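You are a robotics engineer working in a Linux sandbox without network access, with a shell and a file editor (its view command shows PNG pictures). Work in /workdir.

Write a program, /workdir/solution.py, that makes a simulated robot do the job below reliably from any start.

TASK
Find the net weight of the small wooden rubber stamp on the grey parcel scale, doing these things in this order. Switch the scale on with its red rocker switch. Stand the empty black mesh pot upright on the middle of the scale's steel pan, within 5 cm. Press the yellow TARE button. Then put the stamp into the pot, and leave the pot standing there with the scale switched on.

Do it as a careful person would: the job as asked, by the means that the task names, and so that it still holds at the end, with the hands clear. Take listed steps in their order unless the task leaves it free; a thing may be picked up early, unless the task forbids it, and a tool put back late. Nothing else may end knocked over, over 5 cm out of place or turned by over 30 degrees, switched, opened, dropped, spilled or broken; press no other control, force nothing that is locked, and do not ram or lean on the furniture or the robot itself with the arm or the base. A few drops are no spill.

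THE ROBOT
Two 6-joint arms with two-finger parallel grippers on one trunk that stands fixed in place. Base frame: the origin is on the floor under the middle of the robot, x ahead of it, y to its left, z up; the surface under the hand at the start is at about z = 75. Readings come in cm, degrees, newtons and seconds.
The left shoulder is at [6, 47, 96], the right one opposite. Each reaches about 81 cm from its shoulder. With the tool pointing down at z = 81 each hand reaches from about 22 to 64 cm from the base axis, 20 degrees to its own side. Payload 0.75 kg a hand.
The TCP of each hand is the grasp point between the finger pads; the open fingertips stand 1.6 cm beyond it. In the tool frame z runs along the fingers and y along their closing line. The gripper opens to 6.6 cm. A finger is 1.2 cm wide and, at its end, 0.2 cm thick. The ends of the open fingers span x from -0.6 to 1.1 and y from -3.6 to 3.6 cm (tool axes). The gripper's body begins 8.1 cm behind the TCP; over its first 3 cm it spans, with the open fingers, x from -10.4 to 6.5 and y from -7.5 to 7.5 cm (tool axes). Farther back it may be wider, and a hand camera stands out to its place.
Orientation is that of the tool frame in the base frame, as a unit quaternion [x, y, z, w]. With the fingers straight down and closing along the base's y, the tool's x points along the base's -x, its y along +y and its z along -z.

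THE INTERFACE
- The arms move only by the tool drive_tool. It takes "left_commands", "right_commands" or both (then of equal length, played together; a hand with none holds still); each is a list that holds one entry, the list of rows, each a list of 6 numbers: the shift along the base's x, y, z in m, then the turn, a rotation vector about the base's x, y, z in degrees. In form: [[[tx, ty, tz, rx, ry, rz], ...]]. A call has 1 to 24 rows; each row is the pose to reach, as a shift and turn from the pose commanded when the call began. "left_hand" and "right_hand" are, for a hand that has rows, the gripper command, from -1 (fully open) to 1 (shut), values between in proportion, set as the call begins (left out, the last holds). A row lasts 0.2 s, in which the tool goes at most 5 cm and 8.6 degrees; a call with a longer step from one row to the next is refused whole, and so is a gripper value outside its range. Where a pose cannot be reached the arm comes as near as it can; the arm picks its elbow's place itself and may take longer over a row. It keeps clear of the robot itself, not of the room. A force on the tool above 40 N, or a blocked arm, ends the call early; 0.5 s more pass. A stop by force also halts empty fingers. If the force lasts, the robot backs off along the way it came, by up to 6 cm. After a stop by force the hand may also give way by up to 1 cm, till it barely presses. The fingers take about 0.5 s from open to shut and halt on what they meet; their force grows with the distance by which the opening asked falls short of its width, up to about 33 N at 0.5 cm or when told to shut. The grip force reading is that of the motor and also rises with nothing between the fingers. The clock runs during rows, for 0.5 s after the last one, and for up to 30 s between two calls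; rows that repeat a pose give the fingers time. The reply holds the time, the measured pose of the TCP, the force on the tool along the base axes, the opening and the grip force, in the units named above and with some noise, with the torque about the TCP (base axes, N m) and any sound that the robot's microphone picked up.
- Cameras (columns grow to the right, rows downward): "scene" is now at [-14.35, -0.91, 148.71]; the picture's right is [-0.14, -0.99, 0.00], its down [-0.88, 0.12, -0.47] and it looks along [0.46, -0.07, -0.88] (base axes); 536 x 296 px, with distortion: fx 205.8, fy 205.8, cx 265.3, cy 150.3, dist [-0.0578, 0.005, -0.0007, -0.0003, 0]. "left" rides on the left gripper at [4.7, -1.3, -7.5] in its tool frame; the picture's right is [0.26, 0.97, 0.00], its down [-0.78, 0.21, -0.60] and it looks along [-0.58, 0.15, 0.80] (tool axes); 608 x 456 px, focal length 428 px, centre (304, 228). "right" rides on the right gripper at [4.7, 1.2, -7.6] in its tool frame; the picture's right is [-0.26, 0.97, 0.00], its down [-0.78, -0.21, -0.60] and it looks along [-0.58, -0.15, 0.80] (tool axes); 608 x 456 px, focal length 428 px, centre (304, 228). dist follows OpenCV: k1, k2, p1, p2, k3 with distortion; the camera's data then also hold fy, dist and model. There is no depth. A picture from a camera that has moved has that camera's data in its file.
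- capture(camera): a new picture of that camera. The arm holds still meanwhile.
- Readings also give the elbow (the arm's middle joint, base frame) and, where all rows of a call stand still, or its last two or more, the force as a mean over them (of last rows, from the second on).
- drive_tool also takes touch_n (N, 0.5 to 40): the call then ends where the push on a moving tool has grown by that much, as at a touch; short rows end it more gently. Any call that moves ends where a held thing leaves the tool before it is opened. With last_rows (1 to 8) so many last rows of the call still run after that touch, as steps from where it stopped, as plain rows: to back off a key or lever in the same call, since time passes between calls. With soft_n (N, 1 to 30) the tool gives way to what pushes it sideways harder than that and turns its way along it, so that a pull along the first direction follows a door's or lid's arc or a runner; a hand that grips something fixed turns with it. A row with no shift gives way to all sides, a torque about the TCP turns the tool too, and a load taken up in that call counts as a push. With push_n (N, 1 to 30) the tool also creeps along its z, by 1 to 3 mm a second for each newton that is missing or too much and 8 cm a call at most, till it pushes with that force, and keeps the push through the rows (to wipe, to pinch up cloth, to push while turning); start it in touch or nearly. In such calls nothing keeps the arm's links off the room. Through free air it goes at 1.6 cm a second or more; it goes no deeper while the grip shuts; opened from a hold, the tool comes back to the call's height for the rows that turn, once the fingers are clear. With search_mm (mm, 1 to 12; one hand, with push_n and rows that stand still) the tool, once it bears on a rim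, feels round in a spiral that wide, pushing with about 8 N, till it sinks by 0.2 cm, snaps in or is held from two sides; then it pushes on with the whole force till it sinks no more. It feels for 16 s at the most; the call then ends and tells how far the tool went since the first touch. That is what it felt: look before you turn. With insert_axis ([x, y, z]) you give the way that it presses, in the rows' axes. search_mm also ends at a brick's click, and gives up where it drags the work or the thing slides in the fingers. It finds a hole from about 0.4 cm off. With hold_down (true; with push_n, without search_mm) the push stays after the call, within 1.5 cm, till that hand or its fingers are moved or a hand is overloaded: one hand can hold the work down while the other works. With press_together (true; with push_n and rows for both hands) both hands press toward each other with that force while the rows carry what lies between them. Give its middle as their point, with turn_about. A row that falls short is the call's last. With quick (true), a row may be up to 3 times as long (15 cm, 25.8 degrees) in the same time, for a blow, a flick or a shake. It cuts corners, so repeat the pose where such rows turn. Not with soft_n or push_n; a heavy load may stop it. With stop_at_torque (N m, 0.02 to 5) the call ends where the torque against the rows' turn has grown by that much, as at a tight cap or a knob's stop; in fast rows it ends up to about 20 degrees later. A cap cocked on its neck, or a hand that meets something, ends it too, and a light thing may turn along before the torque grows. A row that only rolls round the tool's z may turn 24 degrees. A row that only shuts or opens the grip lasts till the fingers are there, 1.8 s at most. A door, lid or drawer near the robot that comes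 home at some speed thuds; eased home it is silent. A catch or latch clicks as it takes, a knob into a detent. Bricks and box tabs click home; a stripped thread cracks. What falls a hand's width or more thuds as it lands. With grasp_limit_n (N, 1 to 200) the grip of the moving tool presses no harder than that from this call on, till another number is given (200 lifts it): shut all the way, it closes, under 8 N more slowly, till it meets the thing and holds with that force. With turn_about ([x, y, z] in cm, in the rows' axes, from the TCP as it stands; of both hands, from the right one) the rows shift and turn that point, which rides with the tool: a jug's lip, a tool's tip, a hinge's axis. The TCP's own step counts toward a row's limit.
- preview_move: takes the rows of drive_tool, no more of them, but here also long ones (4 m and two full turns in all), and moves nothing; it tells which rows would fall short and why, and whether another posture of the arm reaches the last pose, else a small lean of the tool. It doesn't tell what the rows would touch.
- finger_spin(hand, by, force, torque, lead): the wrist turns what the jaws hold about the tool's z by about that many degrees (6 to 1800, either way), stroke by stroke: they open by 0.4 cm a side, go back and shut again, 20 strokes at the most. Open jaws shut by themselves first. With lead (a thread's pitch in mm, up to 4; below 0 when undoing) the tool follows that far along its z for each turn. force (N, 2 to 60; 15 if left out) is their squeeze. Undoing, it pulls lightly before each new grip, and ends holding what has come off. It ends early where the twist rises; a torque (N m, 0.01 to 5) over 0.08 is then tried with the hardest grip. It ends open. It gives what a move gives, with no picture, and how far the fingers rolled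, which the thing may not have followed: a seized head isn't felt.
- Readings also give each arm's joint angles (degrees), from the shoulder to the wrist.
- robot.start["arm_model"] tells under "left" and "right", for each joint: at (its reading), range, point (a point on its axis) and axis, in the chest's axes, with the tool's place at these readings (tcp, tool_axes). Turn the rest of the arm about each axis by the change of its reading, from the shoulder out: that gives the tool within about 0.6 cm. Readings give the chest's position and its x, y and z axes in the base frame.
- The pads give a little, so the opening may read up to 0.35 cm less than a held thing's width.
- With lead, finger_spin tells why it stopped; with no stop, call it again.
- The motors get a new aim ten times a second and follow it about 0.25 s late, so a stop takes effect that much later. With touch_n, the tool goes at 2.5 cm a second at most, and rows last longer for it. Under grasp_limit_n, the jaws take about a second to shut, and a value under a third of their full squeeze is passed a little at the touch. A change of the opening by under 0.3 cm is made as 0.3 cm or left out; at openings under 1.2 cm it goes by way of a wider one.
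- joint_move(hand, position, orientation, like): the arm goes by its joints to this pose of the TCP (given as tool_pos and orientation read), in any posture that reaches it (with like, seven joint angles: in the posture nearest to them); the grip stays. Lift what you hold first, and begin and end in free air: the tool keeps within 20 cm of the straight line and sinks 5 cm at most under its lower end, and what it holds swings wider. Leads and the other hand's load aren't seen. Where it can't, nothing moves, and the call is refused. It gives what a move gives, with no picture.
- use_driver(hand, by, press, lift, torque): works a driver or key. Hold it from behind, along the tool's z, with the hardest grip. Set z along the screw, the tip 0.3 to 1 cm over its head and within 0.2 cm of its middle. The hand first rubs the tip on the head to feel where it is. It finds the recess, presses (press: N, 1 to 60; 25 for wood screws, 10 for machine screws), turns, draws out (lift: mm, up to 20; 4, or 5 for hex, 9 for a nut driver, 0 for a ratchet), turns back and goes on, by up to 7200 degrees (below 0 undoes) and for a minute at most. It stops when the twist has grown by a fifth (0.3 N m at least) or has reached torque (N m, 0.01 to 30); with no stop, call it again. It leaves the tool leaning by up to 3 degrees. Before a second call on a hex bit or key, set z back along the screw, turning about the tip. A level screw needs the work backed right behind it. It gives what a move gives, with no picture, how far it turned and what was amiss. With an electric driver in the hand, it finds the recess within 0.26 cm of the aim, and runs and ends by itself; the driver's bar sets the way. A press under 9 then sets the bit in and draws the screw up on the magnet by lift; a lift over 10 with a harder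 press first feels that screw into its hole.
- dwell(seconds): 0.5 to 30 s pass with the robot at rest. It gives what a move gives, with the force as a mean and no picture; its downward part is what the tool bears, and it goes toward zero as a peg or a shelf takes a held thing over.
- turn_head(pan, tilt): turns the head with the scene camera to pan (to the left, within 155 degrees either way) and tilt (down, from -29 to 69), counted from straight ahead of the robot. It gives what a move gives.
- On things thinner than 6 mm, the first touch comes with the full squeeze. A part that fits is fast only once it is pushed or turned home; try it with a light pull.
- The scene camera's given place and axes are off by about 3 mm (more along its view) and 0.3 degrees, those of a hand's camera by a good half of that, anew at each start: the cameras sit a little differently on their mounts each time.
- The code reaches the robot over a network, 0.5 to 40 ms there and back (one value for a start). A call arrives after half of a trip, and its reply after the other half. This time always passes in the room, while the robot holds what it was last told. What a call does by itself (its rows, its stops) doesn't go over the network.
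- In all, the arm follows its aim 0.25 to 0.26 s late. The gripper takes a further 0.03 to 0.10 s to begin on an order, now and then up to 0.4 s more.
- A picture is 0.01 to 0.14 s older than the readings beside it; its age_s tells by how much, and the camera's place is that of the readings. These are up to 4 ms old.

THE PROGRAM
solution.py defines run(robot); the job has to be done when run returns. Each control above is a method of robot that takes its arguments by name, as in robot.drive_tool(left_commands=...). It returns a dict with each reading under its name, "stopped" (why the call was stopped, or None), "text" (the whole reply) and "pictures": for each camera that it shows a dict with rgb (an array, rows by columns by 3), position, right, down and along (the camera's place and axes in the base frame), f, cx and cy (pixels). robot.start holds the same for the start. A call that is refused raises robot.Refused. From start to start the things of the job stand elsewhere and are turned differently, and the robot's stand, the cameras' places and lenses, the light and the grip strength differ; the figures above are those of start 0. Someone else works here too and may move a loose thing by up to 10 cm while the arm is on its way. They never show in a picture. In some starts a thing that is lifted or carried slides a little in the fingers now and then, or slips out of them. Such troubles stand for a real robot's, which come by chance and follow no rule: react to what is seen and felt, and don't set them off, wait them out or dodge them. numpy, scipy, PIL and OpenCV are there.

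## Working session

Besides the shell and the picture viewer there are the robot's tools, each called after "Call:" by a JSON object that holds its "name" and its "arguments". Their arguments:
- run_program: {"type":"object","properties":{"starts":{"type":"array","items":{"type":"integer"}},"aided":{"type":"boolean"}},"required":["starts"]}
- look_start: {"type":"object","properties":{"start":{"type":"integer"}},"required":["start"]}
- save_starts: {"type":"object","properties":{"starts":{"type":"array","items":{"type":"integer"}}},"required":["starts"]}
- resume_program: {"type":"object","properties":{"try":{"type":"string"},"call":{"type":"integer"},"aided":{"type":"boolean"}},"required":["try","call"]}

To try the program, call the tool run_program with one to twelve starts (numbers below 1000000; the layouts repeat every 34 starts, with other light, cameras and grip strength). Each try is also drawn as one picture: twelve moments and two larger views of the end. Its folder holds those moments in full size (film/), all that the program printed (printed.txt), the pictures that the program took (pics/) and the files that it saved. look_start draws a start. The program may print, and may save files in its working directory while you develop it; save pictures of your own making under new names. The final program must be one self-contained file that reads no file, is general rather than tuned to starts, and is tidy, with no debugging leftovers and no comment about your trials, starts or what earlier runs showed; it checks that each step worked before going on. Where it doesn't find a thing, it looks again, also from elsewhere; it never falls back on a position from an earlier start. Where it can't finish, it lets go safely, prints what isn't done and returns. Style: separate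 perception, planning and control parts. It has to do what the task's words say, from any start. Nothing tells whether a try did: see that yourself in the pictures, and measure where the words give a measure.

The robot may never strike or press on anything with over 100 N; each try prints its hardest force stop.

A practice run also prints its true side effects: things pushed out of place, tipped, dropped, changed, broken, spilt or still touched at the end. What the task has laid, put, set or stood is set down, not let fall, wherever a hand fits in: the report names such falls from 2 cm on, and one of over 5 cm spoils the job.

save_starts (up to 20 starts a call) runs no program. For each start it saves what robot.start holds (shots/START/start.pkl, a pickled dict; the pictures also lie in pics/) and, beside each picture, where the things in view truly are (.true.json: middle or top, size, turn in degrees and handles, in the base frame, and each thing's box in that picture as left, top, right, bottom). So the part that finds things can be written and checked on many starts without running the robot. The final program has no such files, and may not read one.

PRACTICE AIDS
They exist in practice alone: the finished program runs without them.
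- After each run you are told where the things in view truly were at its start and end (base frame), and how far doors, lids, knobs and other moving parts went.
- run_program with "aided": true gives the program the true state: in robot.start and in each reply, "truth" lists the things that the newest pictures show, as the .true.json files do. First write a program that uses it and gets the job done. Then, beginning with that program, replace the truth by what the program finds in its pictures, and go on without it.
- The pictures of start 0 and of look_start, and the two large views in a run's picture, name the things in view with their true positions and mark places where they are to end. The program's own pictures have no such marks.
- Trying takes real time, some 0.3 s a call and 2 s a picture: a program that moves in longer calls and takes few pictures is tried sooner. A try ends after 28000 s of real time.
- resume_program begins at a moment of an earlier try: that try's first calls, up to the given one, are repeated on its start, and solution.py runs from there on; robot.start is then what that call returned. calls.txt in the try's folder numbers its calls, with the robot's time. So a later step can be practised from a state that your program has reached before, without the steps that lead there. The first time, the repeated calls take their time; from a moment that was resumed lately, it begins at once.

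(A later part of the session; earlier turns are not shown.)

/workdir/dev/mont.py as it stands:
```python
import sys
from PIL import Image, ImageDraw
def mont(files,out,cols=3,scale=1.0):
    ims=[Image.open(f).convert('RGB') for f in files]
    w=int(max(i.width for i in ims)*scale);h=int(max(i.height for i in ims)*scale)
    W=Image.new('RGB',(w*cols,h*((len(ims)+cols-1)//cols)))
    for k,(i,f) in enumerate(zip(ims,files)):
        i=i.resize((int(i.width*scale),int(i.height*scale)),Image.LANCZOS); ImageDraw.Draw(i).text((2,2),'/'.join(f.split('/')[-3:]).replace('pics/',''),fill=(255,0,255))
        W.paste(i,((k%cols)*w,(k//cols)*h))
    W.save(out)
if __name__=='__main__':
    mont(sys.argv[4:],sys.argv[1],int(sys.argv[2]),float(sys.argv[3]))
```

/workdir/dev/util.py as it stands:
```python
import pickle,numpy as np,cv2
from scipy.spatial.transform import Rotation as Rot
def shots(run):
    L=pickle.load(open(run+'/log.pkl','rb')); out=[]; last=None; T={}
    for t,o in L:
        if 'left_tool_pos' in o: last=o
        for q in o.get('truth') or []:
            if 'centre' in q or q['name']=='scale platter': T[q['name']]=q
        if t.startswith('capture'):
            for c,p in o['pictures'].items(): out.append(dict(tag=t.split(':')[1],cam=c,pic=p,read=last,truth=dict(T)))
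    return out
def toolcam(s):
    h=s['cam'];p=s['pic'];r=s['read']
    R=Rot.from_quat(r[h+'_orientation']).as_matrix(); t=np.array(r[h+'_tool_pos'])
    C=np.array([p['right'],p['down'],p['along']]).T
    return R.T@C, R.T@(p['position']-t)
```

```bash
cd /workdir && cat src/d_plan.py
```

```text
# ---------------------------------------------------------------------------------------------
# Planning
# ---------------------------------------------------------------------------------------------

BENCH_HEIGHT = 75.0
# Shares of the arm's length from shoulder to wrist. The straighter the arm, the more force its friction reads as.
EASY_STRETCH, FULL_STRETCH = 0.91, 0.951
TRAVEL_HEIGHT = 22.0  # of the empty tool over the bench
CARRY_HEIGHT = 2.5  # of a carried thing's foot over the pan
CAMERA, CAMERA_PITCH = np.array([4.7, 0.0, -7.5]), 36.0  # a hand camera in the tool frame
KNOB_GRIP = np.array([0.3, 0.0, 0.9])  # the knob's widest place in the tool frame
GRIPPER_BODY = np.vstack([box(np.linspace(-10.4, 6.5, 6), np.linspace(-7.5, 7.5, 5), (-8.1, -11.1)),
                          box((-4, 0, 4), (-4, 0, 4), (-5.5, -15.0, -20.0))])

OPEN_FINGERS = np.vstack([box((0,), (-4.7, 4.7), (-1.5,)), box((-2.5, 2.5), (-7, 7), (-5,))])


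class Kinematics:
    """An arm of waist, shoulder, elbow and a three-axis wrist, measured from the robot's own model."""

    def __init__(self, model, chest):
        points = chest(model["point"])
        self.shoulder = points[1]
        self.upper_arm = np.linalg.norm(points[3] - points[1])
        self.forearm = np.linalg.norm(points[5] - points[3])
        self.hand = np.linalg.norm(chest(model["tcp"]) - points[5])

    def forearm_frame(self, waist, shoulder, elbow):
        """The wrist's place, with z along the forearm and y along the elbow's axis."""
        upper, lower = (turn(UP * waist) @ turn((0, pitch, 0)) for pitch in (shoulder, shoulder + elbow))
        return Pose(self.shoulder + self.upper_arm * upper[:, 2] + self.forearm * lower[:, 2], lower)

    def pose(self, joints):
        wrist = Rotation.from_euler("ZYZ", joints[3:], degrees=True).as_matrix()
        return self.forearm_frame(*joints[:3]) @ Pose(self.hand * wrist[:, 2], wrist)

    def stretch(self, pose):
        """The share of the arm's length that a tool pose asks for."""
        return np.linalg.norm(pose((0, 0, -self.hand)) - self.shoulder) / (self.upper_arm + self.forearm)

    def joints(self, pose):
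        """The joint angles for a tool pose, elbow up. A roll of 0 has the camera toward the shoulder."""
        span = pose((0, 0, -self.hand)) - self.shoulder
        a, b, c = self.upper_arm, self.forearm, np.linalg.norm(span)
        elbow = np.degrees(np.arccos(np.clip((c * c - a * a - b * b) / (2 * a * b), -1, 1)))
        lift = np.degrees(np.arccos(np.clip((a * a + c * c - b * b) / (2 * a * c), -1, 1)))
        arm = heading(span), angle_between(span, UP) - lift, elbow
        w = self.forearm_frame(*arm).R.T @ pose.R
        return np.array([*arm, heading(w[:, 2]), angle_between(w[:, 2], UP), heading((-w[2, 0], w[2, 1]))])

    def bearing(self, point):
        return heading(point - self.shoulder)

    def strain(self, pose):
        """0 for a pose well within the joints' ranges, and growing as it nears and passes their ends."""
        _, shoulder, elbow, twist, pitch, roll = self.joints(pose)
        stretch = self.stretch(pose)
        excess = (8 * (stretch - EASY_STRETCH), 30 * (stretch - FULL_STRETCH), shoulder - 78, elbow - 150,
                  abs(twist) - 100, 14 - pitch, (30 - pitch) / 100, pitch - 118, abs(roll) - 164)
        return float(np.maximum(excess, 0).sum())

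    def leaned_into_reach(self, pose, pivot):
        """The pose, leaned about a pivot by as little as brings the wrist within reach."""
        for _ in range(6):
            angle = np.clip(100 * (self.stretch(pose) - FULL_STRETCH), 0.0, 5.0)
            pose = pose.turned(turn(UP * self.bearing(pose.p)) @ (0, -angle, 0), pivot)
        return pose

    def raised(self, pose, height, stretch=FULL_STRETCH):
        """The pose at that height or above, drawn in toward the shoulder till it needs that stretch at most."""
        pose = pose.shifted(UP * max(height - pose.p[2], 0.0))
        inward = unit(flat(self.shoulder - pose.p))
        for _ in range(80):
            if self.stretch(pose) <= stretch:
                break
            pose = pose.shifted(0.25 * inward)
        return pose

    def path(self, start, goal, step):
        """Poses from start to goal on an arc round the waist, the tool rolling the way its joint allows."""
        def coordinates(pose):
            bearing = self.bearing(pose.p)
            local = Pose(self.shoulder, turn(UP * bearing)).inverse @ pose
            lean = turn_onto(-UP, local.R[:, 2])
            level = (turn(lean) @ tool_axes(0, 0, 0)).T @ local.R
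            roll = self.joints(pose)[5]
            return np.array([bearing, *local.p, *lean, roll + wrapped(heading(level[:, 0]) - roll)])

        def pose_at(c):
            return Pose(self.shoulder, turn(UP * c[0])) @ Pose(c[1:4], turn(c[4:7]) @ tool_axes(0, 0, c[7]))

        a, b = coordinates(start), coordinates(goal)
        turning = abs(b[0] - a[0]) + np.linalg.norm((b - a)[4:])
        count = int(max(1, np.ceil(np.linalg.norm(goal.p - start.p) / step), np.ceil(turning / min(7.5, 5 * step))))
        return [start] + [pose_at(a + (b - a) * (k + 1) / count) for k in range(count)]


def tool_axes(bearing, tilt, roll):
    """Fingers down, leaning toward a bearing. The camera is under the fingers at roll 0, over them at 180."""
    return turn(UP * bearing) @ turn((0, 180 - tilt, 0)) @ turn(UP * roll)


def gap_to_box(points, pose, corners):
    local = pose.inverse(points)
    outside = np.maximum(corners.min(0) - local, local - corners.max(0))
    return (np.linalg.norm(np.maximum(outside, 0), axis=1) + np.minimum(outside.max(1), 0)).min()


class World(dict):
    """The poses of the things, as far as they are known."""

    def _gap(self, points, ignore):
        gaps = [gap_to_box(points, pose, thing.bounds) for thing, pose in self.items() if thing is not ignore]
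        return min(gaps, default=np.inf)

    def crowding(self, tool, ignore=None):
        """By how much the gripper's body lacks a safe distance from the bench and the things."""
        points = tool(GRIPPER_BODY)
        return max(0.0, 2.5 - min(points[:, 2].min() - BENCH_HEIGHT - 2.0, self._gap(points, ignore)))

    def has_room(self, tool, ignore):
        """Whether the gripper and its open fingers just stay clear of the bench and the things."""
        points = tool(np.vstack([GRIPPER_BODY, OPEN_FINGERS]))
        return min(points[:, 2].min() - BENCH_HEIGHT, self._gap(points, ignore)) > 1.5

    def is_over_pan(self, point):
        return SCALE in self and (abs(self[SCALE].inverse(point)) <= PAN.corners.max(0) + 99 * UP).all()

    def ground(self, point):
        """The point of the pan or the bench that lies under a point."""
        return flat(point) + UP * (self[SCALE].p[2] if self.is_over_pan(point) else BENCH_HEIGHT)

    def bears(self, thing, pose):
        """Whether a thing in a pose rests on the pan or the bench."""
        point = thing.underside(pose)
        in_scale = gap_to_box([point + 1.2 * UP], self[SCALE], SCALE.bounds) < 0
        return np.linalg.norm(self.ground(point) - point) < 1.0 and not in_scale

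    @property
    def pot_offset(self):
        """How far the pot stands from the middle of the pan."""
        return np.linalg.norm(self[POT].p - self[SCALE].p) + 99 * (self[POT].lean > 10) if POT in self else np.inf


@dataclass
class Load:
    """A thing in a hand."""
    thing: Thing
    held: Pose  # in the tool frame
    home: np.ndarray  # a free place to set it down on
    lying: bool  # whether it is to be set down on its side


def cheapest(options):
    return min(options, key=lambda option: option[0])[1:]


def view_cost(axes):
    """A price for how far the hand camera's line of sight past the fingertips is from the vertical."""
    return (angle_between(axes @ (-0.45, 0.0, 0.89), -UP) / 25) ** 2


def fingertip(axes):
    """The point of the shut fingertips to press with, in the tool frame: toward the edge that is lower."""
    return FINGERTIP + (0.25 * np.clip(-axes[2, 0] / 0.15, -1, 1), 0.0, 0.0)


def pressing_pose(point, axes):
    return Pose(point - axes @ fingertip(axes), axes)


def plan_press(arms, world, point):
    """The arm and the tool's axes for looking at a point of the panel and pressing it."""
    def options():
        for side, arm in arms.items():
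            for tilt, roll in product(range(5, 50, 4), range(-160, 161, 20)):
                axes = tool_axes(arm.bearing(point), tilt, roll)
                contact = pressing_pose(point, axes)
                look = contact.shifted(UP * SCALE.looks[0])
                across = abs(axes[:, 0] @ world[SCALE].R[:, 0])
                cost = (tilt / 20) ** 2 + view_cost(axes) + 0.5 * across + 3 * (arm.strain(contact) + arm.strain(look))
                yield cost + 5 * (world.crowding(contact) + world.crowding(look)), side, axes
    return cheapest(options())


def plan_look(arms, world, point, near, distance, avoid=()):
    """An arm and a tool pose that show a point between the open fingers, from no line of sight in avoid."""
    clear_of_pot = POT in world and np.linalg.norm(flat(point - world[POT].p)) > POT_RADIUS

    def options():
        for side, arm in arms.items():
            for tilt, roll in product(range(-10, 50, 6), range(-160, 161, 20)):
                axes = tool_axes(arm.bearing(point), tilt, roll)
                sight = axes @ unit(np.array([-0.45, 0.0, 0.89]))
                tool = Pose(point - (distance - 9.0) * sight, axes)
                cost = view_cost(axes) + 3 * arm.strain(tool) + 5 * world.crowding(tool)
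                cost += np.linalg.norm(arm.joints(tool) - arm.joints(near[side])) / 160
                cost += np.linalg.norm(tool.p - near[side].p) / 25
                if clear_of_pot:
                    line = np.linspace(point, tool(CAMERA), 15)
                    fingers = tool(box((0,), (-5, 0, 5), (1.6, -3.0)))
                    gap = gap_to_box(np.vstack([line, fingers]), world[POT], POT.bounds)
                    cost += 3 * max(0.0, 3.0 - gap)
                yield cost + sum(4 * (angle_between(sight, line) < 14) for line in avoid), side, tool, sight
    return cheapest(options())


def plan_spot(arms, scale, pot_side, stamp_side):
    """Where to stand the pot: the middle of the pan, or a little nearer where the arms' reach is short."""
    def options():
        for shift in box(np.arange(-3, 3.1, 0.5), np.arange(-3, 3.1, 0.5), (0,)):
            if np.linalg.norm(shift) <= 3.0:
                spot = scale.p + shift
                far = [np.linalg.norm(flat(spot - arms[side].shoulder)) for side in (stamp_side, pot_side)]
                yield max(far[0] - 58, 0) ** 2 + 0.4 * max(far[1] - 62, 0) ** 2 + 1.2 * shift @ shift, spot
    return cheapest(options())[0]


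def wall_grip(pot, axes, wall):
    """The tool's pose with the pot's wall between the fingers; wall is the sign of tool y toward that wall."""
    outward = wall * unit(flat(axes[:, 1]))
    depth = 1.5 - angle_between(axes[:, 2], -pot.R[:, 2]) / 40  # slanting fingers bear on less of the curved wall
    return Pose(pot((0, 0, POT_HEIGHT - depth)) + (POT_RADIUS - 0.1) * outward, axes)


def knob_grip(stamp, axes):
    return Pose(stamp((0, 0, KNOB_HEIGHT)) - axes @ KNOB_GRIP, axes)


def plan_transfer(arm, world, thing, grips, above):
    """A grip that suits both where a thing stands and the place above its goal.

    Each of the grips is a function of the thing's pose and the tool's axes; the result is one of the pose."""
    stands = world[thing]

    def cost_at(pose, grip, tilt, swing, heights):
        tool = grip(pose, tool_axes(arm.bearing(pose.p) + swing, tilt, 180))
        strain = sum(arm.strain(tool.shifted(UP * height)) for height in heights)
        return 3 * strain + 5 * world.crowding(tool, thing) + abs(swing) / 200

    def options():
        for grip, tilt, sign in product(grips, range(12, 37 if thing is STAMP else 31, 3), (-1, 1)):
            swings = [sign * swing for swing in range(12, 130, 6)]
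            pick, swing = min((cost_at(stands, grip, tilt, s, (0, thing.looks[0])), s) for s in swings)
            place = min(cost_at(Pose(above, np.eye(3)), grip, tilt, s, (0,)) for s in swings[:8])
            axes = tool_axes(arm.bearing(stands.p) + swing, tilt, 180)
            yield pick + place + (tilt / 22) ** 2, partial(grip, axes=axes)
    return cheapest(options())[0]


def lying_grip(pose, thing, tilt, wall=0, swing=0):
    """The tool's pose at a lying thing's knob or mouth, the fingers leaning toward its foot."""
    axes = tool_axes(heading(-pose.R[:, 2]) + swing, tilt, 0)
    return knob_grip(pose, axes) if thing is STAMP else wall_grip(pose, axes, wall)


def back_grip(pot, roll):
    """The open fingertips astride a lying pot, which is too wide for them to lift."""
    return Pose(pot((0, 0, 4.4)) + 3.9 * UP, tool_axes(heading(-pot.R[:, 2]), 0, roll))


def hover(thing, pose, contact, height):
    """The tool's pose for a look from a height over its contact; drawn back and tipped to see all of a lying thing."""
    tool = contact.shifted(UP * height)
    if not is_lying(pose):
        return tool
    tool = tool.shifted(5.0 * unit(flat(tool.R[:, 0])))
    x, _, z = tool.inverse(pose(thing.middle)) - CAMERA
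    return tool.turned(max(0.0, heading((z, x)) + CAMERA_PITCH) * tool.R[:, 1])


def grip_cost(arm, world, thing, pose, grip):
    tools = [grip(pose)] + [hover(thing, pose, grip(pose), height) for height in thing.looks]
    return sum(3 * arm.strain(tool) + world.crowding(tool, thing) / 3 + 20 * (not world.has_room(tool, thing))
               for tool in tools)


def plan_righting(arm, world, thing, pose):
    """The cost and the best of the grips on a lying thing that slant enough for it to be stood up."""
    def options():
        for tilt, wall in [(35, 0)] if thing is STAMP else [(60, -1), (60, 1)]:
            grip = partial(lying_grip, thing=thing, tilt=tilt, wall=wall)
            yield grip_cost(arm, world, thing, pose, grip), grip
    return min(options(), key=lambda option: option[0])


def awkwardness(arm, world, thing, pose):
    """The cost of standing a thing up that comes to lie about like this."""
    return sum(plan_righting(arm, world, thing, pose.turned(miss * UP, pose(thing.middle)))[0] for miss in (-12, 12))


def plan_relaying(arm, world):
    """A grip from above with which to lay the stamp down another way."""
    def options():
        for tilt, swing in product(range(-30, 31, 10), (0, -15, 15, -30, 30)):
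            grip = partial(lying_grip, thing=STAMP, tilt=tilt, swing=swing)
            yield grip_cost(arm, world, STAMP, world[STAMP], grip) + (abs(tilt) + abs(swing)) / 30, grip
    return cheapest(options())[0]


def plan_dragging(arm, world):
    """A grip on the lying pot's back, a shift away from the scale, and a turn after which it can be stood up."""
    pot, scale = world[POT], world[SCALE]
    middle = pot(POT.middle)
    away = flat(middle - scale(np.clip(scale.inverse(middle), SCALE.bounds.min(0), SCALE.bounds.max(0))))
    shift = unit(away) * max(0.0, 10.0 - np.linalg.norm(away))

    def options():
        for angle in range(-150, 151, 10):
            after = pot.turned(angle * UP, middle).shifted(shift)
            cost = awkwardness(arm, world, POT, after) + abs(angle) / 150
            for grip in (partial(back_grip, roll=roll) for roll in (0, 180)):
                rolls = arm.joints(grip(pot))[5] - np.array([0, angle])
                yield cost + max(0.0, abs(rolls).max() - 150), grip, shift, angle
    return cheapest(options())


def plan_hold(arm, world, load, point, now):
    """The tool's pose that has its load over a point as it is to rest there, turned as suits the arm."""
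    rest, last_roll = load.thing.rest(load.lying), arm.joints(now)[5]
    turning_price = 1 / 20 if np.linalg.norm(now(load.held.p) - point) < 5.0 else 1 / 400

    def options():
        for yaw in range(0, 360, 4):
            pose = Pose(point, turn(UP * yaw)) @ rest
            tool = pose @ load.held.inverse
            roll = arm.joints(tool)[5]
            cost = 3 * arm.strain(tool) + 5 * world.crowding(tool, load.thing) + abs(abs(roll) - 155) / 50
            cost += turning_price * abs(roll - last_roll) + max(0.0, abs(roll - last_roll) - 170) / 4
            yield cost + (2 * awkwardness(arm, world, load.thing, pose) if load.lying else 0), tool
    return cheapest(options())[0]


def room_in_pot(pot, points):
    """The least distance from the pot's wall of those points that are under its rim."""
    local = pot.inverse(points)
    under = local[local[:, 2] < POT_HEIGHT + 0.1]
    return POT_INSIDE - np.linalg.norm(under[:, :2], axis=1).max(initial=0.0)


def plan_lowering(arm, pot, entry, held, opening):
    """The tool's lowest pose with the stamp in the pot and room for the fingers to open.

    Leaning the stamp puts the slanting fingers nearer to the middle of the pot's mouth."""
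    wedges = [finger(side, opening + 0.3) for side in (-1, 1)]
    edges = np.vstack([np.linspace(wedge[:4], wedge[4:], 23).reshape(-1, 3) for wedge in wedges])
    block = held(box((-3, 3), (-1.4, 1.4), (0.0, 2.0)))
    forward = unit(flat(entry.R[:, 0]))

    def options():
        for lean, shift, gap in product(range(-8, 15, 2), np.arange(-0.4, 0.61, 0.1), np.arange(0.0, 3.1, 0.1)):
            tool = entry.turned(lean * np.cross(UP, forward))
            corners = tool(block)
            tool = tool.shifted(flat(pot.p - corners.mean(0)) + shift * forward
                                + UP * (pot.p[2] + POT_FLOOR + gap - corners[:, 2].min()))
            fall = tool(block).mean(0)[2] - 1.0 - pot.p[2] - POT_FLOOR
            lack = max(0, -room_in_pot(pot, tool(edges))) + max(0, 0.25 - room_in_pot(pot, tool(block)))
            yield fall + abs(lean) / 40 + 8 * lack + 200 * max(0, arm.stretch(tool) - FULL_STRETCH), tool, gap
    return cheapest(options())
```

```bash
cd /workdir && cat src/e_hand.py; cat dev/hook.py; sed -n 150,175p runs/025_start114/trace.txt; ls runs/025_start114 runs/025_start114/pics | head -120 | tr '\n' ' '
```

```text
# ---------------------------------------------------------------------------------------------
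# Control
# ---------------------------------------------------------------------------------------------

FULL_OPENING = 6.6
MOST_PUSH = 36.0  # N
BEARING_FORCE = 16.0  # N; more upward force than the joints' friction accounts for
JOINT_PLAY = np.array([0.18, 0.85, 0.32, 0.1, 0.25, 0.15])  # how far each joint's friction holds it behind its aim


class Setback(Exception):
    """An attempt at a step has failed; the step may be tried again."""


class Body:
    """The robot, its latest readings and its scene camera."""

    def __init__(self, robot):
        self.robot = robot
        self.readings = robot.start
        self.chest = Pose(np.array(robot.start["chest position"]), np.array(robot.start["chest axes"]).T)
        self.sounds = []
        self.hands = {side: Hand(self, side) for side in ("left", "right")}
        self.arms = {side: hand.arm for side, hand in self.hands.items()}

    def call(self, control, **arguments):
        try:
            self.readings = getattr(self.robot, control)(**arguments)
        except self.robot.Refused as refusal:
            raise Setback(f"the robot refused a move ({refusal})")
        self.sounds += [line for line in self.readings["text"].splitlines() if line.startswith("heard")]
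        return self.readings

    def heard(self, sound):
        return any(sound in line for line in self.sounds)

    def picture(self, camera):
        return self.robot.capture(camera=camera)["pictures"][camera]

    def nearest_side(self, point):
        return min(self.arms, key=lambda side: np.linalg.norm(point - self.arms[side].shoulder))

    def take_turn(self, side):
        """The hand of that side, with the other one out of its way."""
        self.hands["left" if side == "right" else "right"].park()
        return self.hands[side]

    def park(self):
        for hand in sorted(self.hands.values(), key=lambda hand: hand.tool.p[2]):
            hand.park()

    def scene(self, pan, tilt):
        """A new view of the scene camera, with the grippers left out."""
        if not np.allclose(self.readings["head pan, tilt"], (pan, tilt), atol=1.0):
            self.call("turn_head", pan=pan, tilt=tilt)
        view = View(self.picture("scene"))
        for hand in self.hands.values():
            view.block(hand.tool(box((-10, 6.5), (-7.5, 7.5), (-8, -13))), 1)
            for side in (-1, 1):
                view.block(hand.tool(np.vstack([finger(side, hand.opening), finger_root(side, hand.opening)])), 2)
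        return view


class Hand:
    """One arm with its gripper and camera.

    The joints' readings miss some degrees of sag. Each look at a thing whose upright is known updates
    a correction for that, and all poses given to or by this class are the corrected ones."""

    def __init__(self, body, side):
        self.body, self.side = body, side
        self.arm = Kinematics(body.robot.start["arm_model"][side], body.chest)
        picture = body.robot.start["pictures"][side]
        self.stated_mount = self.reading.inverse @ camera_pose(picture)
        self.mount = find_mount(picture, self.stated_mount, self.opening)
        self.correction = np.eye(3)
        self.play = np.zeros(6)
        self.command = self.reading  # the sum of all commands; only its changes are used
        self.load = None

    def _read(self, name):
        return np.array(self.body.readings[f"{self.side}_{name}"])

    @property
    def reading(self):
        return Pose(self._read("tool_pos"), Rotation.from_quat(self._read("orientation")).as_matrix())

    @property
    def tool(self):
        return Pose(self.reading.p, self.correction @ self.reading.R)

    @property
    def opening(self):
        return float(self._read("opening"))

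    @property
    def force(self):
        return self._read("wrist_force")

    def view(self):
        picture = self.body.picture(self.side)
        reading = camera_pose(picture) @ self.stated_mount.inverse
        tool = Pose(reading.p, self.correction @ reading.R)
        view = View(picture, tool @ self.mount, tool.p)
        for side in (-1, 1):
            view.block(tool(finger(side, self.opening)), 6)
            view.block(tool(finger_root(side, self.opening)), 10)
        return view

    def straighten(self, view, thing, seen):
        """Take the tilt of a resting thing, as seen, for the hand's own; return the thing's pose."""
        if thing is STAMP and is_lying(seen):  # too small to lie level on an uneven bench
            return seen
        fix = thing.levelling(seen)
        self.correction = turn(fix) @ self.correction
        return seen.turned(fix, view.pivot)

    def _drive(self, rows, **options):
        """Drive through poses, each given as its shift and turn from the last command."""
        self.command = self.command.turned(rows[-1][3:]).shifted(rows[-1][:3])
        rows = [[float(value) for value in row * (0.01, 0.01, 0.01, 1, 1, 1)] for row in np.array(rows)]
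        return self.body.call("drive_tool", **{f"{self.side}_commands": [rows]}, **options)

    def _follow(self, path, rest=2):
        """Drive along poses as they should read, each joint led by the play that its friction asks for."""
        joints, play = self.arm.joints(path[0]), self.play
        offset = self.arm.joints(self.reading) - joints
        aims = [self.arm.pose(joints + play)]
        for pose in path[1:]:
            change = wrapped(self.arm.joints(pose) - joints)
            joints = joints + change
            play = np.clip(play + 12 * JOINT_PLAY * change, -JOINT_PLAY, JOINT_PLAY)
            start, aim = aims[-1], self.arm.pose(joints + play)
            shift, rotation = aim.p - start.p, turn_vector(aim.R @ start.R.T)
            count = int(max(np.linalg.norm(shift) / 4.5, np.linalg.norm(rotation) / 8.3)) + 1
            aims += [start.turned(rotation * k / count).shifted(shift * k / count) for k in range(1, count + 1)]
        aims += [aims[-1]] * rest
        for first in range(0, len(aims) - 1, 24):
            reply = self._drive([aims[first].step_to(aim) for aim in aims[first + 1:first + 25]])
            if reply["stopped"]:
                self.play = np.zeros(6)
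                return reply["stopped"]
            if "out of reach" in reply["text"]:
                break
        self.play = np.clip(play + wrapped(joints + offset - self.arm.joints(self.reading)), -JOINT_PLAY, JOINT_PLAY)
        return None

    def _target(self, goal, pivot=None):
        target = Pose(goal.p, self.correction.T @ goal.R)
        return self.arm.leaned_into_reach(target, goal.p if pivot is None else pivot)

    def move(self, goal, within=0.5, step=2.5, pivot=None):
        """Go to a pose, and correct till the tool is within that distance of it."""
        target = self._target(goal, pivot)
        stops = 0
        for _ in range(7):
            miss = np.linalg.norm((target.p - self.reading.p) * (1.0, 1.0, 0.6))
            if miss < within and np.linalg.norm(turn_vector(target.R @ self.reading.R.T)) < 0.6 + 3 * within:
                return
            stopped = self._follow(self.arm.path(self.reading, target, step), 4 if within < 0.3 else 2)
            if stopped and self.load and self.opening < self.load.thing.widths[0]:
                raise Setback(f"the {self.load.thing.name} has slipped out of the fingers")
            if stopped:
                stops += 1
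                if stops > (2 if self.arm.stretch(self.reading) > EASY_STRETCH else 0):
                    raise Setback(f"a force has stopped the {self.side} arm")
            elif self.force[2] > BEARING_FORCE and self.reading.p[2] > target.p[2] + 0.2:
                raise Setback(f"the {self.side} hand has come down on something")
        if np.linalg.norm(target.p - self.reading.p) > within + 0.8:
            raise Setback(f"the {self.side} arm can't get to its place")

    def _over(self, pose, height, stretch=FULL_STRETCH):
        """A pose raised to that height, and drawn in to that stretch of the arm."""
        raised = self.arm.raised(Pose(pose.p, self.correction.T @ pose.R), height, stretch)
        return Pose(raised.p, pose.R)

    def rise(self, height):
        if self.tool.p[2] < height - 1.0:
            self.move(self._over(self.tool, height), 1.5)

    def travel(self, goal, within=0.5):
        """Go to a pose by way of a height that is clear of all things, the arm well bent on the way."""
        height = BENCH_HEIGHT + TRAVEL_HEIGHT
        if np.linalg.norm(flat(goal.p - self.tool.p)) > 4 or np.linalg.norm(turn_vector(goal.R @ self.tool.R.T)) > 20:
            self.rise(height)
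            for pose, stretch in ((self.tool, EASY_STRETCH), (goal, EASY_STRETCH), (goal, FULL_STRETCH)):
                self.move(self._over(pose, height, stretch), 2.0, 3.5)
        self.move(goal, within)

    def park(self):
        """Stand clear of the things and of the scene camera's view."""
        place = self.arm.shoulder + (23.0, -0.06 * self.arm.shoulder[1], 9.0)
        if np.linalg.norm(place - self.tool.p) > 4:
            self.rise(BENCH_HEIGHT + TRAVEL_HEIGHT)
            roll = np.clip(self.arm.joints(self.reading)[5], -150, 150)
            self.move(Pose(place, tool_axes(self.arm.bearing(place), 0, roll)), 3.0, 3.5)
        self.correction = np.eye(3)

    def grip(self, opening):
        """Open the fingers that wide; 0 shuts them."""
        command = float(np.clip(1 - 2 * opening / FULL_OPENING, -1, 1))
        self._drive([[0.0] * 6] * 3, **{f"{self.side}_hand": command})

    def _sink(self, depth):
        """Step down by at most that depth, steering the tool along the vertical; yield each step's descent.

        Left to themselves, the soft joints would let the tool slide sideways as the force on it grows."""
        start = self.reading
        stopped = self._follow([start, start.shifted(-0.25 * UP)])
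        for _ in range(int(4 * depth) + 30):
            height = self.reading.p[2]
            if stopped or height < start.p[2] - depth:
                return
            step = 0.6 * self.reading.step_to(start)
            step[2] = -0.25
            stopped = self._drive([step] * 3)["stopped"]
            yield height - self.reading.p[2]

    def feel_down(self, depth):
        """Step down by at most that depth; tell whether something has come to bear the tool or its load."""
        lag, friction = 0.0, 7.0
        for sunk in self._sink(depth):
            lag = max(0.0, lag + 0.22 - sunk)
            if sunk > 0.18:
                friction = max(friction, self.force[2])
            if lag > 0.9 or self.force[2] > friction + 4.0:
                return True
        return bool(self.body.readings["stopped"])

    def drag(self, shift, angle):
        """Shift the tool and then turn it about the vertical, keeping up its push on what it bears on."""
        for step in np.concatenate([shift, 0 * UP]), np.concatenate([-0.3 * UP, angle * UP]):
            if self._drive([step * share for share in np.linspace(0, 1, 24)])["stopped"]:
                return

    def push(self, depth):
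        """Push straight down, by at most that depth, and come back the same way; tell whether something clicked."""
        command, play = self.command, self.play
        self.body.sounds.clear()
        for _ in self._sink(depth):
            if self.body.heard("click") or np.linalg.norm(self.force) > MOST_PUSH:
                break
        if not self.body.readings["stopped"]:
            way_back = self.command.step_to(command)
            self._drive([way_back * min(k / 5, 1.0) for k in range(1, 8)])
            self.play = play
        return self.body.heard("click")




# ---- dev hook ----
import pickle as _pk, traceback as _tb, os as _os, time as _time
np.set_printoptions(precision=2,suppress=True,linewidth=200)
_LOG=[]; _N=[0]; _ROB=[None]; _TR=open('trace.txt','w')
def _t(*a): print(*a,file=_TR,flush=True)
_print=print
def print(*a,**k):
    _print(*a,**k)
    if 'file' not in k: _print('PRINT',*a,file=_TR,flush=True)
class _Rob:
    def __init__(s,r): s._r=r; s.start=r.start; s.Refused=r.Refused; s.n=0; s.truth={}
    def __getattr__(s,name):
        f=getattr(s._r,name)
        def g(**k):
            o=f(**k); s.n+=1
            oo=dict(o)
            if 'pictures' in oo: oo['pictures']={c:{a:b for a,b in p.items() if a!='rgb'} for c,p in oo['pictures'].items()}
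            _LOG.append((name,k,oo))
            for q in o.get('truth') or []:
                if 'centre' in q or q['name']=='scale platter': s.truth[q['name']]=q
            if name=='drive_tool':
                h='left' if 'left_commands' in k else 'right'; rows=k[h+'_commands'][0]
                ex=[l for l in o['text'].split('\n') if not l.startswith(('left_','right_','chest','head pan','time','left joints','right joints'))]
                _t(' #%d t=%.1f %s n=%d d=%s'%(s.n,o['time'],h[0],len(rows),np.array(rows[-1][:3])*100),'g=%.2f'%k[h+'_hand'] if h+'_hand' in k else '','->',o[h+'_tool_pos'],'F',o[h+'_wrist_force'],'op',o[h+'_opening'],o[h+'_grasp_force'],'e%.0f'%(o[h+'_joint angles'][3]-11.3),o['stopped'] or '',*ex)
            return o
        return g
def _overlay(view,shape,fit,tag):
    _N[0]+=1; name='fit%03d_%s'%(_N[0],shape[-1].name)
    im=np.clip(view.rgb,0,255).astype(np.uint8).copy(); im[view.blocked>0]=im[view.blocked>0]//2+np.uint8([40,0,0])
    for part,P,Nn in outline(view,shape,fit.pose,6):
        for u in view.project(fit.pose(P)):
            if abs(u).max()<5000: cv2.circle(im,tuple(int(round(a)) for a in u),1 if im.shape[0]>400 else 0,(255,0,255),-1)
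    cv2.putText(im,'%s %s %.2f'%(name,tag,fit.score),(3,im.shape[0]-6),0,.5,(255,255,0),1)
    cv2.imwrite(name+'.jpg',im[...,::-1],[1,85])
    tr=_ROB[0].truth.get({'foot':'pen pot','knob':'rubber stamp','display':'scale platter'}.get(shape[-1].name))
    _t(name,tag,'#%d'%_ROB[0].n,'score %.2f'%fit.score,' '.join('%s %.2f/%.2f'%(k,fit.support[k],fit.visible[k]) for k in fit.support),'p',fit.pose.p,'lean %.1f'%fit.pose.lean,('true %s tilt %s'%(tr.get('centre',tr.get('top')),tr.get('tilt')) if tr else ''))
    return name
_depth=[0]
def _wrap(fn,pick=lambda r:r):
    def g(view,shape,*a,**k):
        _depth[0]+=1
        try: r=fn(view,shape,*a,**k)
        finally: _depth[0]-=1
        if _depth[0]==0 and shape[-1].name in('foot','knob','display') and pick(r) is not None:
            name=_overlay(view,shape,pick(r),fn.__name__)
            pl=lambda x: ('Pose',x.p,x.R) if isinstance(x,Pose) else ('Doubt',x.across,x.up,x.yaw,x.aim) if isinstance(x,Doubt) else [pl(y) for y in x] if isinstance(x,list) else x
            _pk.dump(dict(fn=fn.__name__,rgb=view.rgb.astype(np.uint8),blocked=np.packbits(view.blocked),cam=pl(view.camera),pivot=view.pivot,focal=view.focal,centre=view.centre,dist=view.distortion,shape=shape[-1].name,args=[pl(x) for x in a],result=pl(pick(r).pose),score=pick(r).score),open(name+'.pkl','wb'))
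        return r
    return g
fit_shape=_wrap(fit_shape); find_close=_wrap(find_close); find_far=_wrap(find_far,lambda r:r[0] if r else None)
for _n in ('find_held','find_anywhere'):
    if _n in globals(): globals()[_n]=_wrap(globals()[_n])
def _quiet(fn):
    def g(*a,**k):
        _depth[0]+=1
        try: return fn(*a,**k)
        finally: _depth[0]-=1
    return g
find_scale=_quiet(find_scale)
_rd=read_display
def read_display(view,scale):
    r=_rd(view,scale); im,sh=display_image(view,scale); np.save('lcd%03d.npy'%_N[0],im); _t('LCD',repr(r),'shown %.2f'%sh); return r
_st=Hand.straighten
def _straighten(self,*a,**k):
    r=_st(self,*a,**k); _t('   -> p',r.p,'correction',turn_vector(self.correction),'tilt %.0f'%(180-self.tool.lean),'q',np.round(self.arm.joints(self.reading))); return r
Hand.straighten=_straighten
_si=Setback.__init__
def _sinit(self,*a):
    _t('SETBACK',*a); _si(self,*a)
Setback.__init__=_sinit
_wp=wood_in_pot
def wood_in_pot(*a):
    r=_wp(*a); _t('WOOD',r); return r
_pl=plan_lowering
def plan_lowering(arm,pot,entry,held,op):
    low,gap=_pl(arm,pot,entry,held,op); _t('LOWERING gap %.1f lean %.0f tilt %.0f->%.0f z %.2f'%(gap,(low@held).lean,180-entry.lean,180-low.lean,low.p[2])); return low,gap
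_cl=Scout.check_load
def _check(self,hand):
    h=hand.load.held; _cl(self,hand); n=hand.load.held; _t('   HELD',n.p,'moved',n.p-h.p,'turned',turn_vector(n.R@h.R.T))
Scout.check_load=_check
_lo=Scout.locate
def _locate(self,*things):
    _depth[0]+=1
    try: _lo(self,*things)
    finally: _depth[0]-=1
    for th in things:
        tr=_ROB[0].truth.get({'pot':'pen pot','stamp':'rubber stamp','scale':'scale platter'}[th.name]) or {}
        _t('LOCATED',th.name,th.underside(self.world[th]),'lean %.0f yaw %.0f'%(self.world[th].lean,heading(self.world[th].R[:,0])),'true',tr.get('centre',tr.get('top')),tr.get('tilt'),tr.get('yaw'))
Scout.locate=_locate
_sf=Scout._scene_fits
def _fits(self,thing,view,last):
    for f in _sf(self,thing,view,last):
        if thing is not SCALE: _t('   scene',thing.name,'%.2f'%f.score,thing.underside(f.pose),'lying'*is_lying(f.pose).item()) if f.score>.55 else 0
        yield f
Scout._scene_fits=_fits
_run=run
def run(robot):
    _ROB[0]=_Rob(robot); _resume(_ROB[0]); t0=_time.process_time()
    try: _run(_ROB[0])
    except Exception:
        print(_tb.format_exc()[-900:])
    finally:
        _t('cpu %.0f'%(_time.process_time()-t0))
        _pk.dump(_LOG,open('calls.pkl','wb'))
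_pu=Hand.push
def _push(self,depth):
    r=_pu(self,depth); _t('PUSH',r); return r
Hand.push=_push

_AM={'left': {'at': [49.96, 5.97, 0.0, 81.76, 0.03, 92.92, 49.93], 'range': [[-175.0, 175.0], [-104.0, 70.0], [0.0, 0.0], [2.0, 178.0], [-175.0, 175.0], [-105.0, 126.0], [-175.0, 175.0]], 'point': [[6.0, 47.0, -4.81], [6.0, 47.0, 0.0], [6.0, 47.0, 0.0], [11.82, 40.07, 29.22], [24.67, 24.77, 30.01], [31.1, 17.12, 30.4], [31.02, 17.21, 19.93]], 'axis': [[0.0, 0.0, -1.0], [0.7656, 0.6433, 0.0], [0.0, 0.0, 0.0], [0.7656, 0.6433, 0.0], [-0.6428, 0.765, -0.0395], [0.7656, 0.6433, -0.0006], [0.0078, -0.0085, 0.9999]], 'slides': [False, False, False, False, False, False, False], 'tcp': [30.95, 17.29, 10.43], 'tool_axes': [[-1.0, -0.0002, 0.007], [-0.0001, 1.0, 0.0085], [-0.007, 0.0085, -0.9999]]}, 'right': {'at': [50.92, 11.62, 0.0, 80.1, -0.04, 89.1, 50.86], 'range': [[-175.0, 175.0], [-104.0, 70.0], [0.0, 0.0], [2.0, 178.0], [-175.0, 175.0], [-105.0, 126.0], [-175.0, 175.0]], 'point': [[6.0, -47.0, -4.8], [6.0, -47.0, 0.0], [6.0, -47.0, 0.0], [13.49, -37.78, 28.19], [26.09, -22.26, 27.59], [32.39, -14.5, 27.29], [32.3, -14.62, 16.81]], 'axis': [[0.0, 0.0, 1.0], [-0.7763, 0.6304, 0.0], [0.0, 0.0, 0.0], [-0.7763, 0.6304, 0.0], [0.6301, 0.776, -0.0299], [-0.7763, 0.6304, -0.0007], [-0.0085, -0.0115, -0.9999]], 'slides': [False, False, False, False, False, False, False], 'tcp': [32.23, -14.73, 7.31], 'tool_axes': [[-1.0, -0.0002, 0.0077], [-0.0003, 0.9999, -0.0115], [-0.0077, -0.0115, -0.9999]]}}
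def _resume(r):
    if 'left' in r.start.get('pictures',{}) and 'right' in r.start['pictures'] and 'arm_model' in r.start and r.start['time']<1: return
    r.drive_tool(left_commands=[[[0.]*6]*5],right_commands=[[[0.]*6]*5],left_hand=-1,right_hand=-1)
    pics={c:r.capture(camera=c)['pictures'][c] for c in('left','right')}
    o=r.capture(camera='scene'); pics['scene']=o['pictures']['scene']
    r.start={**r.start,**o,'pictures':pics}; r.start.setdefault('arm_model',_AM)

_pr=Handler.stand_up
def _su(self,hand,thing,point):
    c,g=plan_righting(hand.arm,self.world,thing,self.world[thing]); _t('STAND_UP',thing.name,hand.side,'cost %.1f'%c,{k:v for k,v in g.keywords.items() if k!='thing'}); return _pr(self,hand,thing,point)
Handler.stand_up=_su
PRINT Setback: the pot stands too far from the middle of the pan.
   scene pot 0.90 [53.41  6.02 80.81] 
LOCATED scale [57.33  7.29 75.  ] lean 0 yaw -171 true [58.3, 3.6, 81.0] None -171.0
LOCATED pot [53.41  6.02 80.81] lean 0 yaw 1 true [53.5, 5.4, 85.8] 1 -133.0
 #119 t=364.8 l n=24 d=[ 15.88 -13.52  -2.31]  -> [44.67, 30.87, 102.19] F [-12.1, 6.9, -5.3] op 6.6 0.0 e82 
 #120 t=370.1 l n=24 d=[  8.73 -20.44  -2.18]  -> [53.69, 10.4, 99.78] F [-17.8, 17.0, -5.9] op 6.6 0.1 e50 
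 #121 t=370.8 l n=1 d=[0. 0. 0.]  -> [53.69, 10.39, 99.78] F [-17.7, 16.8, -6.3] op 6.6 0.0 e50 
 #122 t=371.9 l n=3 d=[ 1.27 -0.8   0.21]  -> [54.86, 9.37, 99.86] F [-21.5, 18.6, -7.7] op 6.6 0.1 e42 
fit010_foot find_close #123 score 0.71 rim 0.84/0.78 foot 0.52/1.00 p [53.24  4.67 81.53] lean 3.0 true [53.5, 5.4, 85.8] tilt 1
   -> p [53.16  5.64 81.32] correction [3.01 0.23 0.  ] tilt 28 q [-40.  47.  43.  10.  63. 160.]
 #124 t=374.4 l n=6 d=[-0.24 -0.11 -3.96]  -> [54.54, 9.29, 93.95] F [19.7, -17.0, 1.0] op 6.6 0.1 e55 
 #125 t=375.9 l n=5 d=[ 0.13 -0.03  1.42]  -> [54.63, 9.33, 94.88] F [-2.5, 1.6, -8.4] op 6.6 0.1 e54 
 #126 t=377.4 l n=5 d=[-0.06 -0.36  0.54]  -> [54.69, 9.25, 95.46] F [5.5, -3.9, -4.4] op 6.6 0.0 e54 
fit011_foot find_close #127 score 0.77 rim 0.85/0.80 foot 0.67/1.00 p [53.29  5.75 81.3 ] lean 0.7 true [53.5, 5.4, 85.8] tilt 1
   -> p [53.4   5.64 81.32] correction [ 2.54 -0.23  0.01] tilt 31 q [-40.  45.  54.   9.  50. 158.]
 #128 t=380.2 l n=8 d=[ 0.21  0.51 -7.23]  -> [54.9, 9.35, 91.28] F [3.7, -3.0, 5.9] op 6.6 0.1 e58 
 #129 t=381.7 l n=5 d=[-0.08 -0.12 -0.95]  -> [54.8, 9.46, 90.01] F [-10.6, 9.1, 0.2] op 6.6 0.0 e58 
 #130 t=383.2 l n=5 d=[ 0.1  -0.25  0.35]  -> [54.81, 9.3, 90.12] F [-18.1, 14.5, -1.2] op 6.6 0.1 e58 
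 #131 t=384.7 l n=5 d=[ 0.14 -0.08  0.56]  -> [54.94, 9.23, 90.4] F [-8.1, 6.5, 1.3] op 6.6 0.0 e58 
fit012_foot find_close #132 score 0.86 rim 0.99/0.61 foot 0.68/0.81 p [53.55  5.75 81.18] lean 0.5 true [53.5, 5.4, 85.8] tilt 1
   -> p [53.58  5.68 81.2 ] correction [ 2.12 -0.46  0.02] tilt 30 q [-40.  49.  58.  10.  44. 157.]
 #133 t=386.9 l n=5 d=[ 0.21  0.15 -0.46]  -> [55.03, 9.24, 90.22] F [-16.8, 14.3, -1.6] op 6.6 0.0 e57 
 #134 t=388.4 l n=3 d=[0. 0. 0.] g=1.00 -> [55.04, 9.24, 90.22] F [-15.9, 13.5, -0.4] op 0.44 33.3 e57 
 #135 t=389.7 l n=4 d=[ 0.06 -0.12  3.94]  -> [55.08, 9.22, 91.23] F [-0.3, -0.1, -10.5] op 0.44 32.8 e55 
fit013_foot find_held #136 score 0.90 rim 1.00/0.28 foot 0.76/0.37 p [53.82  5.54 82.21] lean 2.5 true [53.7, 5.6, 86.9] tilt 1
   HELD [-4.16  3.86  8.01] moved [0.3  0.08 0.15] turned [-2.09  1.04 -1.7 ]
runs/025_start114: calls.pkl calls.txt film film.png fit001_display.jpg fit001_display.pkl fit002_display.jpg fit002_display.pkl fit003_display.jpg fit003_display.pkl fit004_foot.jpg fit004_foot.pkl fit005_foot.jpg fit005_foot.pkl fit006_foot.jpg fit006_foot.pkl fit007_foot.jpg fit007_foot.pkl fit008_foot.jpg fit008_foot.pkl fit009_foot.jpg fit009_foot.pkl fit010_foot.jpg fit010_foot.pkl fit011_foot.jpg fit011_foot.pkl fit012_foot.jpg fit012_foot.pkl fit013_foot.jpg fit013_foot.pkl fit014_foot.jpg fit014_foot.pkl fit015_foot.jpg fit015_foot.pkl fit016_display.jpg fit016_display.pkl fit017_display.jpg fit017_display.pkl fit018_display.jpg fit018_display.pkl fit019_knob.jpg fit019_knob.pkl fit020_knob.jpg fit020_knob.pkl fit021_knob.jpg fit021_knob.pkl fit022_knob.jpg fit022_knob.pkl fit023_knob.jpg fit023_knob.pkl fit024_foot.jpg fit024_foot.pkl fit025_knob.jpg fit025_knob.pkl fit026_foot.jpg fit026_foot.pkl fit027_knob.jpg fit027_knob.pkl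 fit028_foot.jpg fit028_foot.pkl fit029_foot.jpg fit029_foot.pkl fit030_knob.jpg fit030_knob.pkl fit031_foot.jpg fit031_foot.pkl fit032_display.jpg fit032_display.pkl lcd003.npy lcd018.npy lcd032.npy pics printed.txt solution.py trace.txt  runs/025_start114/pics: 000_left.json 000_left.png 000_right.json 000_right.png 000_scene.json 000_scene.png 005_scene.json 005_scene.png 008_scene.json 008_scene.png 011_scene.json 011_scene.png 014_right.json 014_right.png 017_right.json 017_right.png 023_left.json 023_left.png 029_left.json 029_left.png 054_left.json 054_left.png 059_scene.json 059_scene.png 062_scene.json 062_scene.png 065_scene.json 065_scene.png 068_right.json 068_right.png 071_right.json 071_right.png 075_left.json 075_left.png 078_left.json 078_left.png 082_right.json 082_right.png 086_left.json 086_left.png 090_right.json 090_right.png 
```

```bash
cd /workdir && P=runs/025_start114/pics && python3 dev/mont.py m0.png 3 1.0 $P/005_scene.png $P/014_right.png $P/017_right.png $P/065_scene.png $P/068_right.png $P/071_right.png && ls $P | grep png | tr '\n' ' '; cat dev/lib.py
```

```text
000_left.png 000_right.png 000_scene.png 005_scene.png 008_scene.png 011_scene.png 014_right.png 017_right.png 023_left.png 029_left.png 054_left.png 059_scene.png 062_scene.png 065_scene.png 068_right.png 071_right.png 075_left.png 078_left.png 082_right.png 086_left.png 090_right.png 094_left.png 097_left.png 101_right.png 104_left.png 108_scene.png 110_scene.png 112_scene.png 114_right.png 118_scene.png 121_right.png 125_right.png 129_right.png 135_right.png 137_right.png 139_right.png 147_scene.png 148_scene.png 153_left.png 158_left.png 163_left.png 167_left.png 170_left.png 172_left.png 189_scene.png 190_scene.png 194_left.png 196_left.png 213_left.png 217_scene.png 218_scene.png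 221_left.png 225_left.png 228_left.png 231_left.png 236_left.png 237_left.png 240_left.png 241_left.png 243_left.png 244_left.png 246_left.png 247_left.png 264_left.png 267_left.png 270_scene.png import sys,os; sys.path.insert(0,'/workdir/dev')
from util import *
import glob as _g
exec(compile(''.join(open(f).read() for f in sorted(_g.glob('/workdir/src/*.py'))),'src','exec'))
np.set_printoptions(precision=2,suppress=True,linewidth=200)
def toolpose(s):
    h=s['cam'];r=s['read']; return Pose(np.array(r[h+'_tool_pos']),Rot.from_quat(r[h+'_orientation']).as_matrix())
def hview(s,mask=True):
    T=toolpose(s); v=View(s['pic'],pivot=T.p); op=s['read'][s['cam']+'_opening']
    if mask:
        for sg in(-1,1): v.block(T(finger(sg,op)),12); v.block(T(finger_root(sg,op)),12)
    return v
def truepose(T,name):
    if name=='scale': t=T['scale platter']; return Pose(np.array(t['top']),turn(UP*t['yaw']))
    t=T['pen pot' if name=='pot' else 'rubber stamp']; return Pose(np.array(t['centre'][:2]+[t['foot_top_z'][0]]),turn(UP*t['yaw']))
def draw(v,shape,pose,im=None,col=(255,0,255),k=1):
    if im is None:
        im=v.rgb.astype(np.uint8).copy(); im[v.blocked>0]=im[v.blocked>0]//2+np.uint8([50,0,0])
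        if k!=1: im=cv2.resize(im,None,fx=k,fy=k,interpolation=cv2.INTER_CUBIC)
    for part,P,N in outline(v,shape,pose,5):
        for u,n in zip(v.project(pose(P)),N):
            u=(u+.5)*k-.5
            if abs(u).max()<5000: cv2.circle(im,tuple(np.round(u).astype(int)),1,col,-1)
    return im
def save(ims,out='m0.png',cols=4,scale=1.):
    h=max(i.shape[0] for i in ims);w=max(i.shape[1] for i in ims); cols=min(cols,len(ims))
    W=np.zeros((h*((len(ims)+cols-1)//cols),w*cols,3),np.uint8)
    for k,i in enumerate(ims): W[(k//cols)*h:(k//cols)*h+i.shape[0],(k%cols)*w:(k%cols)*w+i.shape[1]]=i
    cv2.imwrite('/workdir/'+out,cv2.resize(W,None,fx=scale,fy=scale,interpolation=cv2.INTER_AREA)[...,::-1])
def startshots(s):
    import json
    d=pickle.load(open(f'/workdir/shots/{s}/start.pkl','rb')); T={}
    for c in ['scene','left','right']:
        for t in json.load(open(f'/workdir/shots/{s}/pics/000_{c}.true.json'))['things']:
            if 'centre' in t or t['name']=='scale platter': T[t['name']]=t
    return {c:dict(cam=c,pic=d['pictures'][c],read=d,truth=T,tag='start') for c in d['pictures']}
def loadfit(f):
    d=pickle.load(open(f,'rb'))
    un=lambda x: Pose(x[1],x[2]) if isinstance(x,tuple) and x and isinstance(x[0],str) and x[0]=='Pose' else Doubt(*x[1:]) if isinstance(x,tuple) and x and isinstance(x[0],str) and x[0]=='Doubt' else [un(y) for y in x] if isinstance(x,list) else x
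    v=View(dict(rgb=d['rgb'],f=d['focal'][0],fy=d['focal'][1],cx=d['centre'][0]+.5,cy=d['centre'][1]+.5,dist=d['dist']),un(d['cam']),d['pivot'])
    v.blocked=np.unpackbits(d['blocked'])[:v.blocked.size].reshape(v.blocked.shape).copy()
    d['args']=[un(a) for a in d['args']]; d['result']=un(d['result']); d['view']=v
    return d
```

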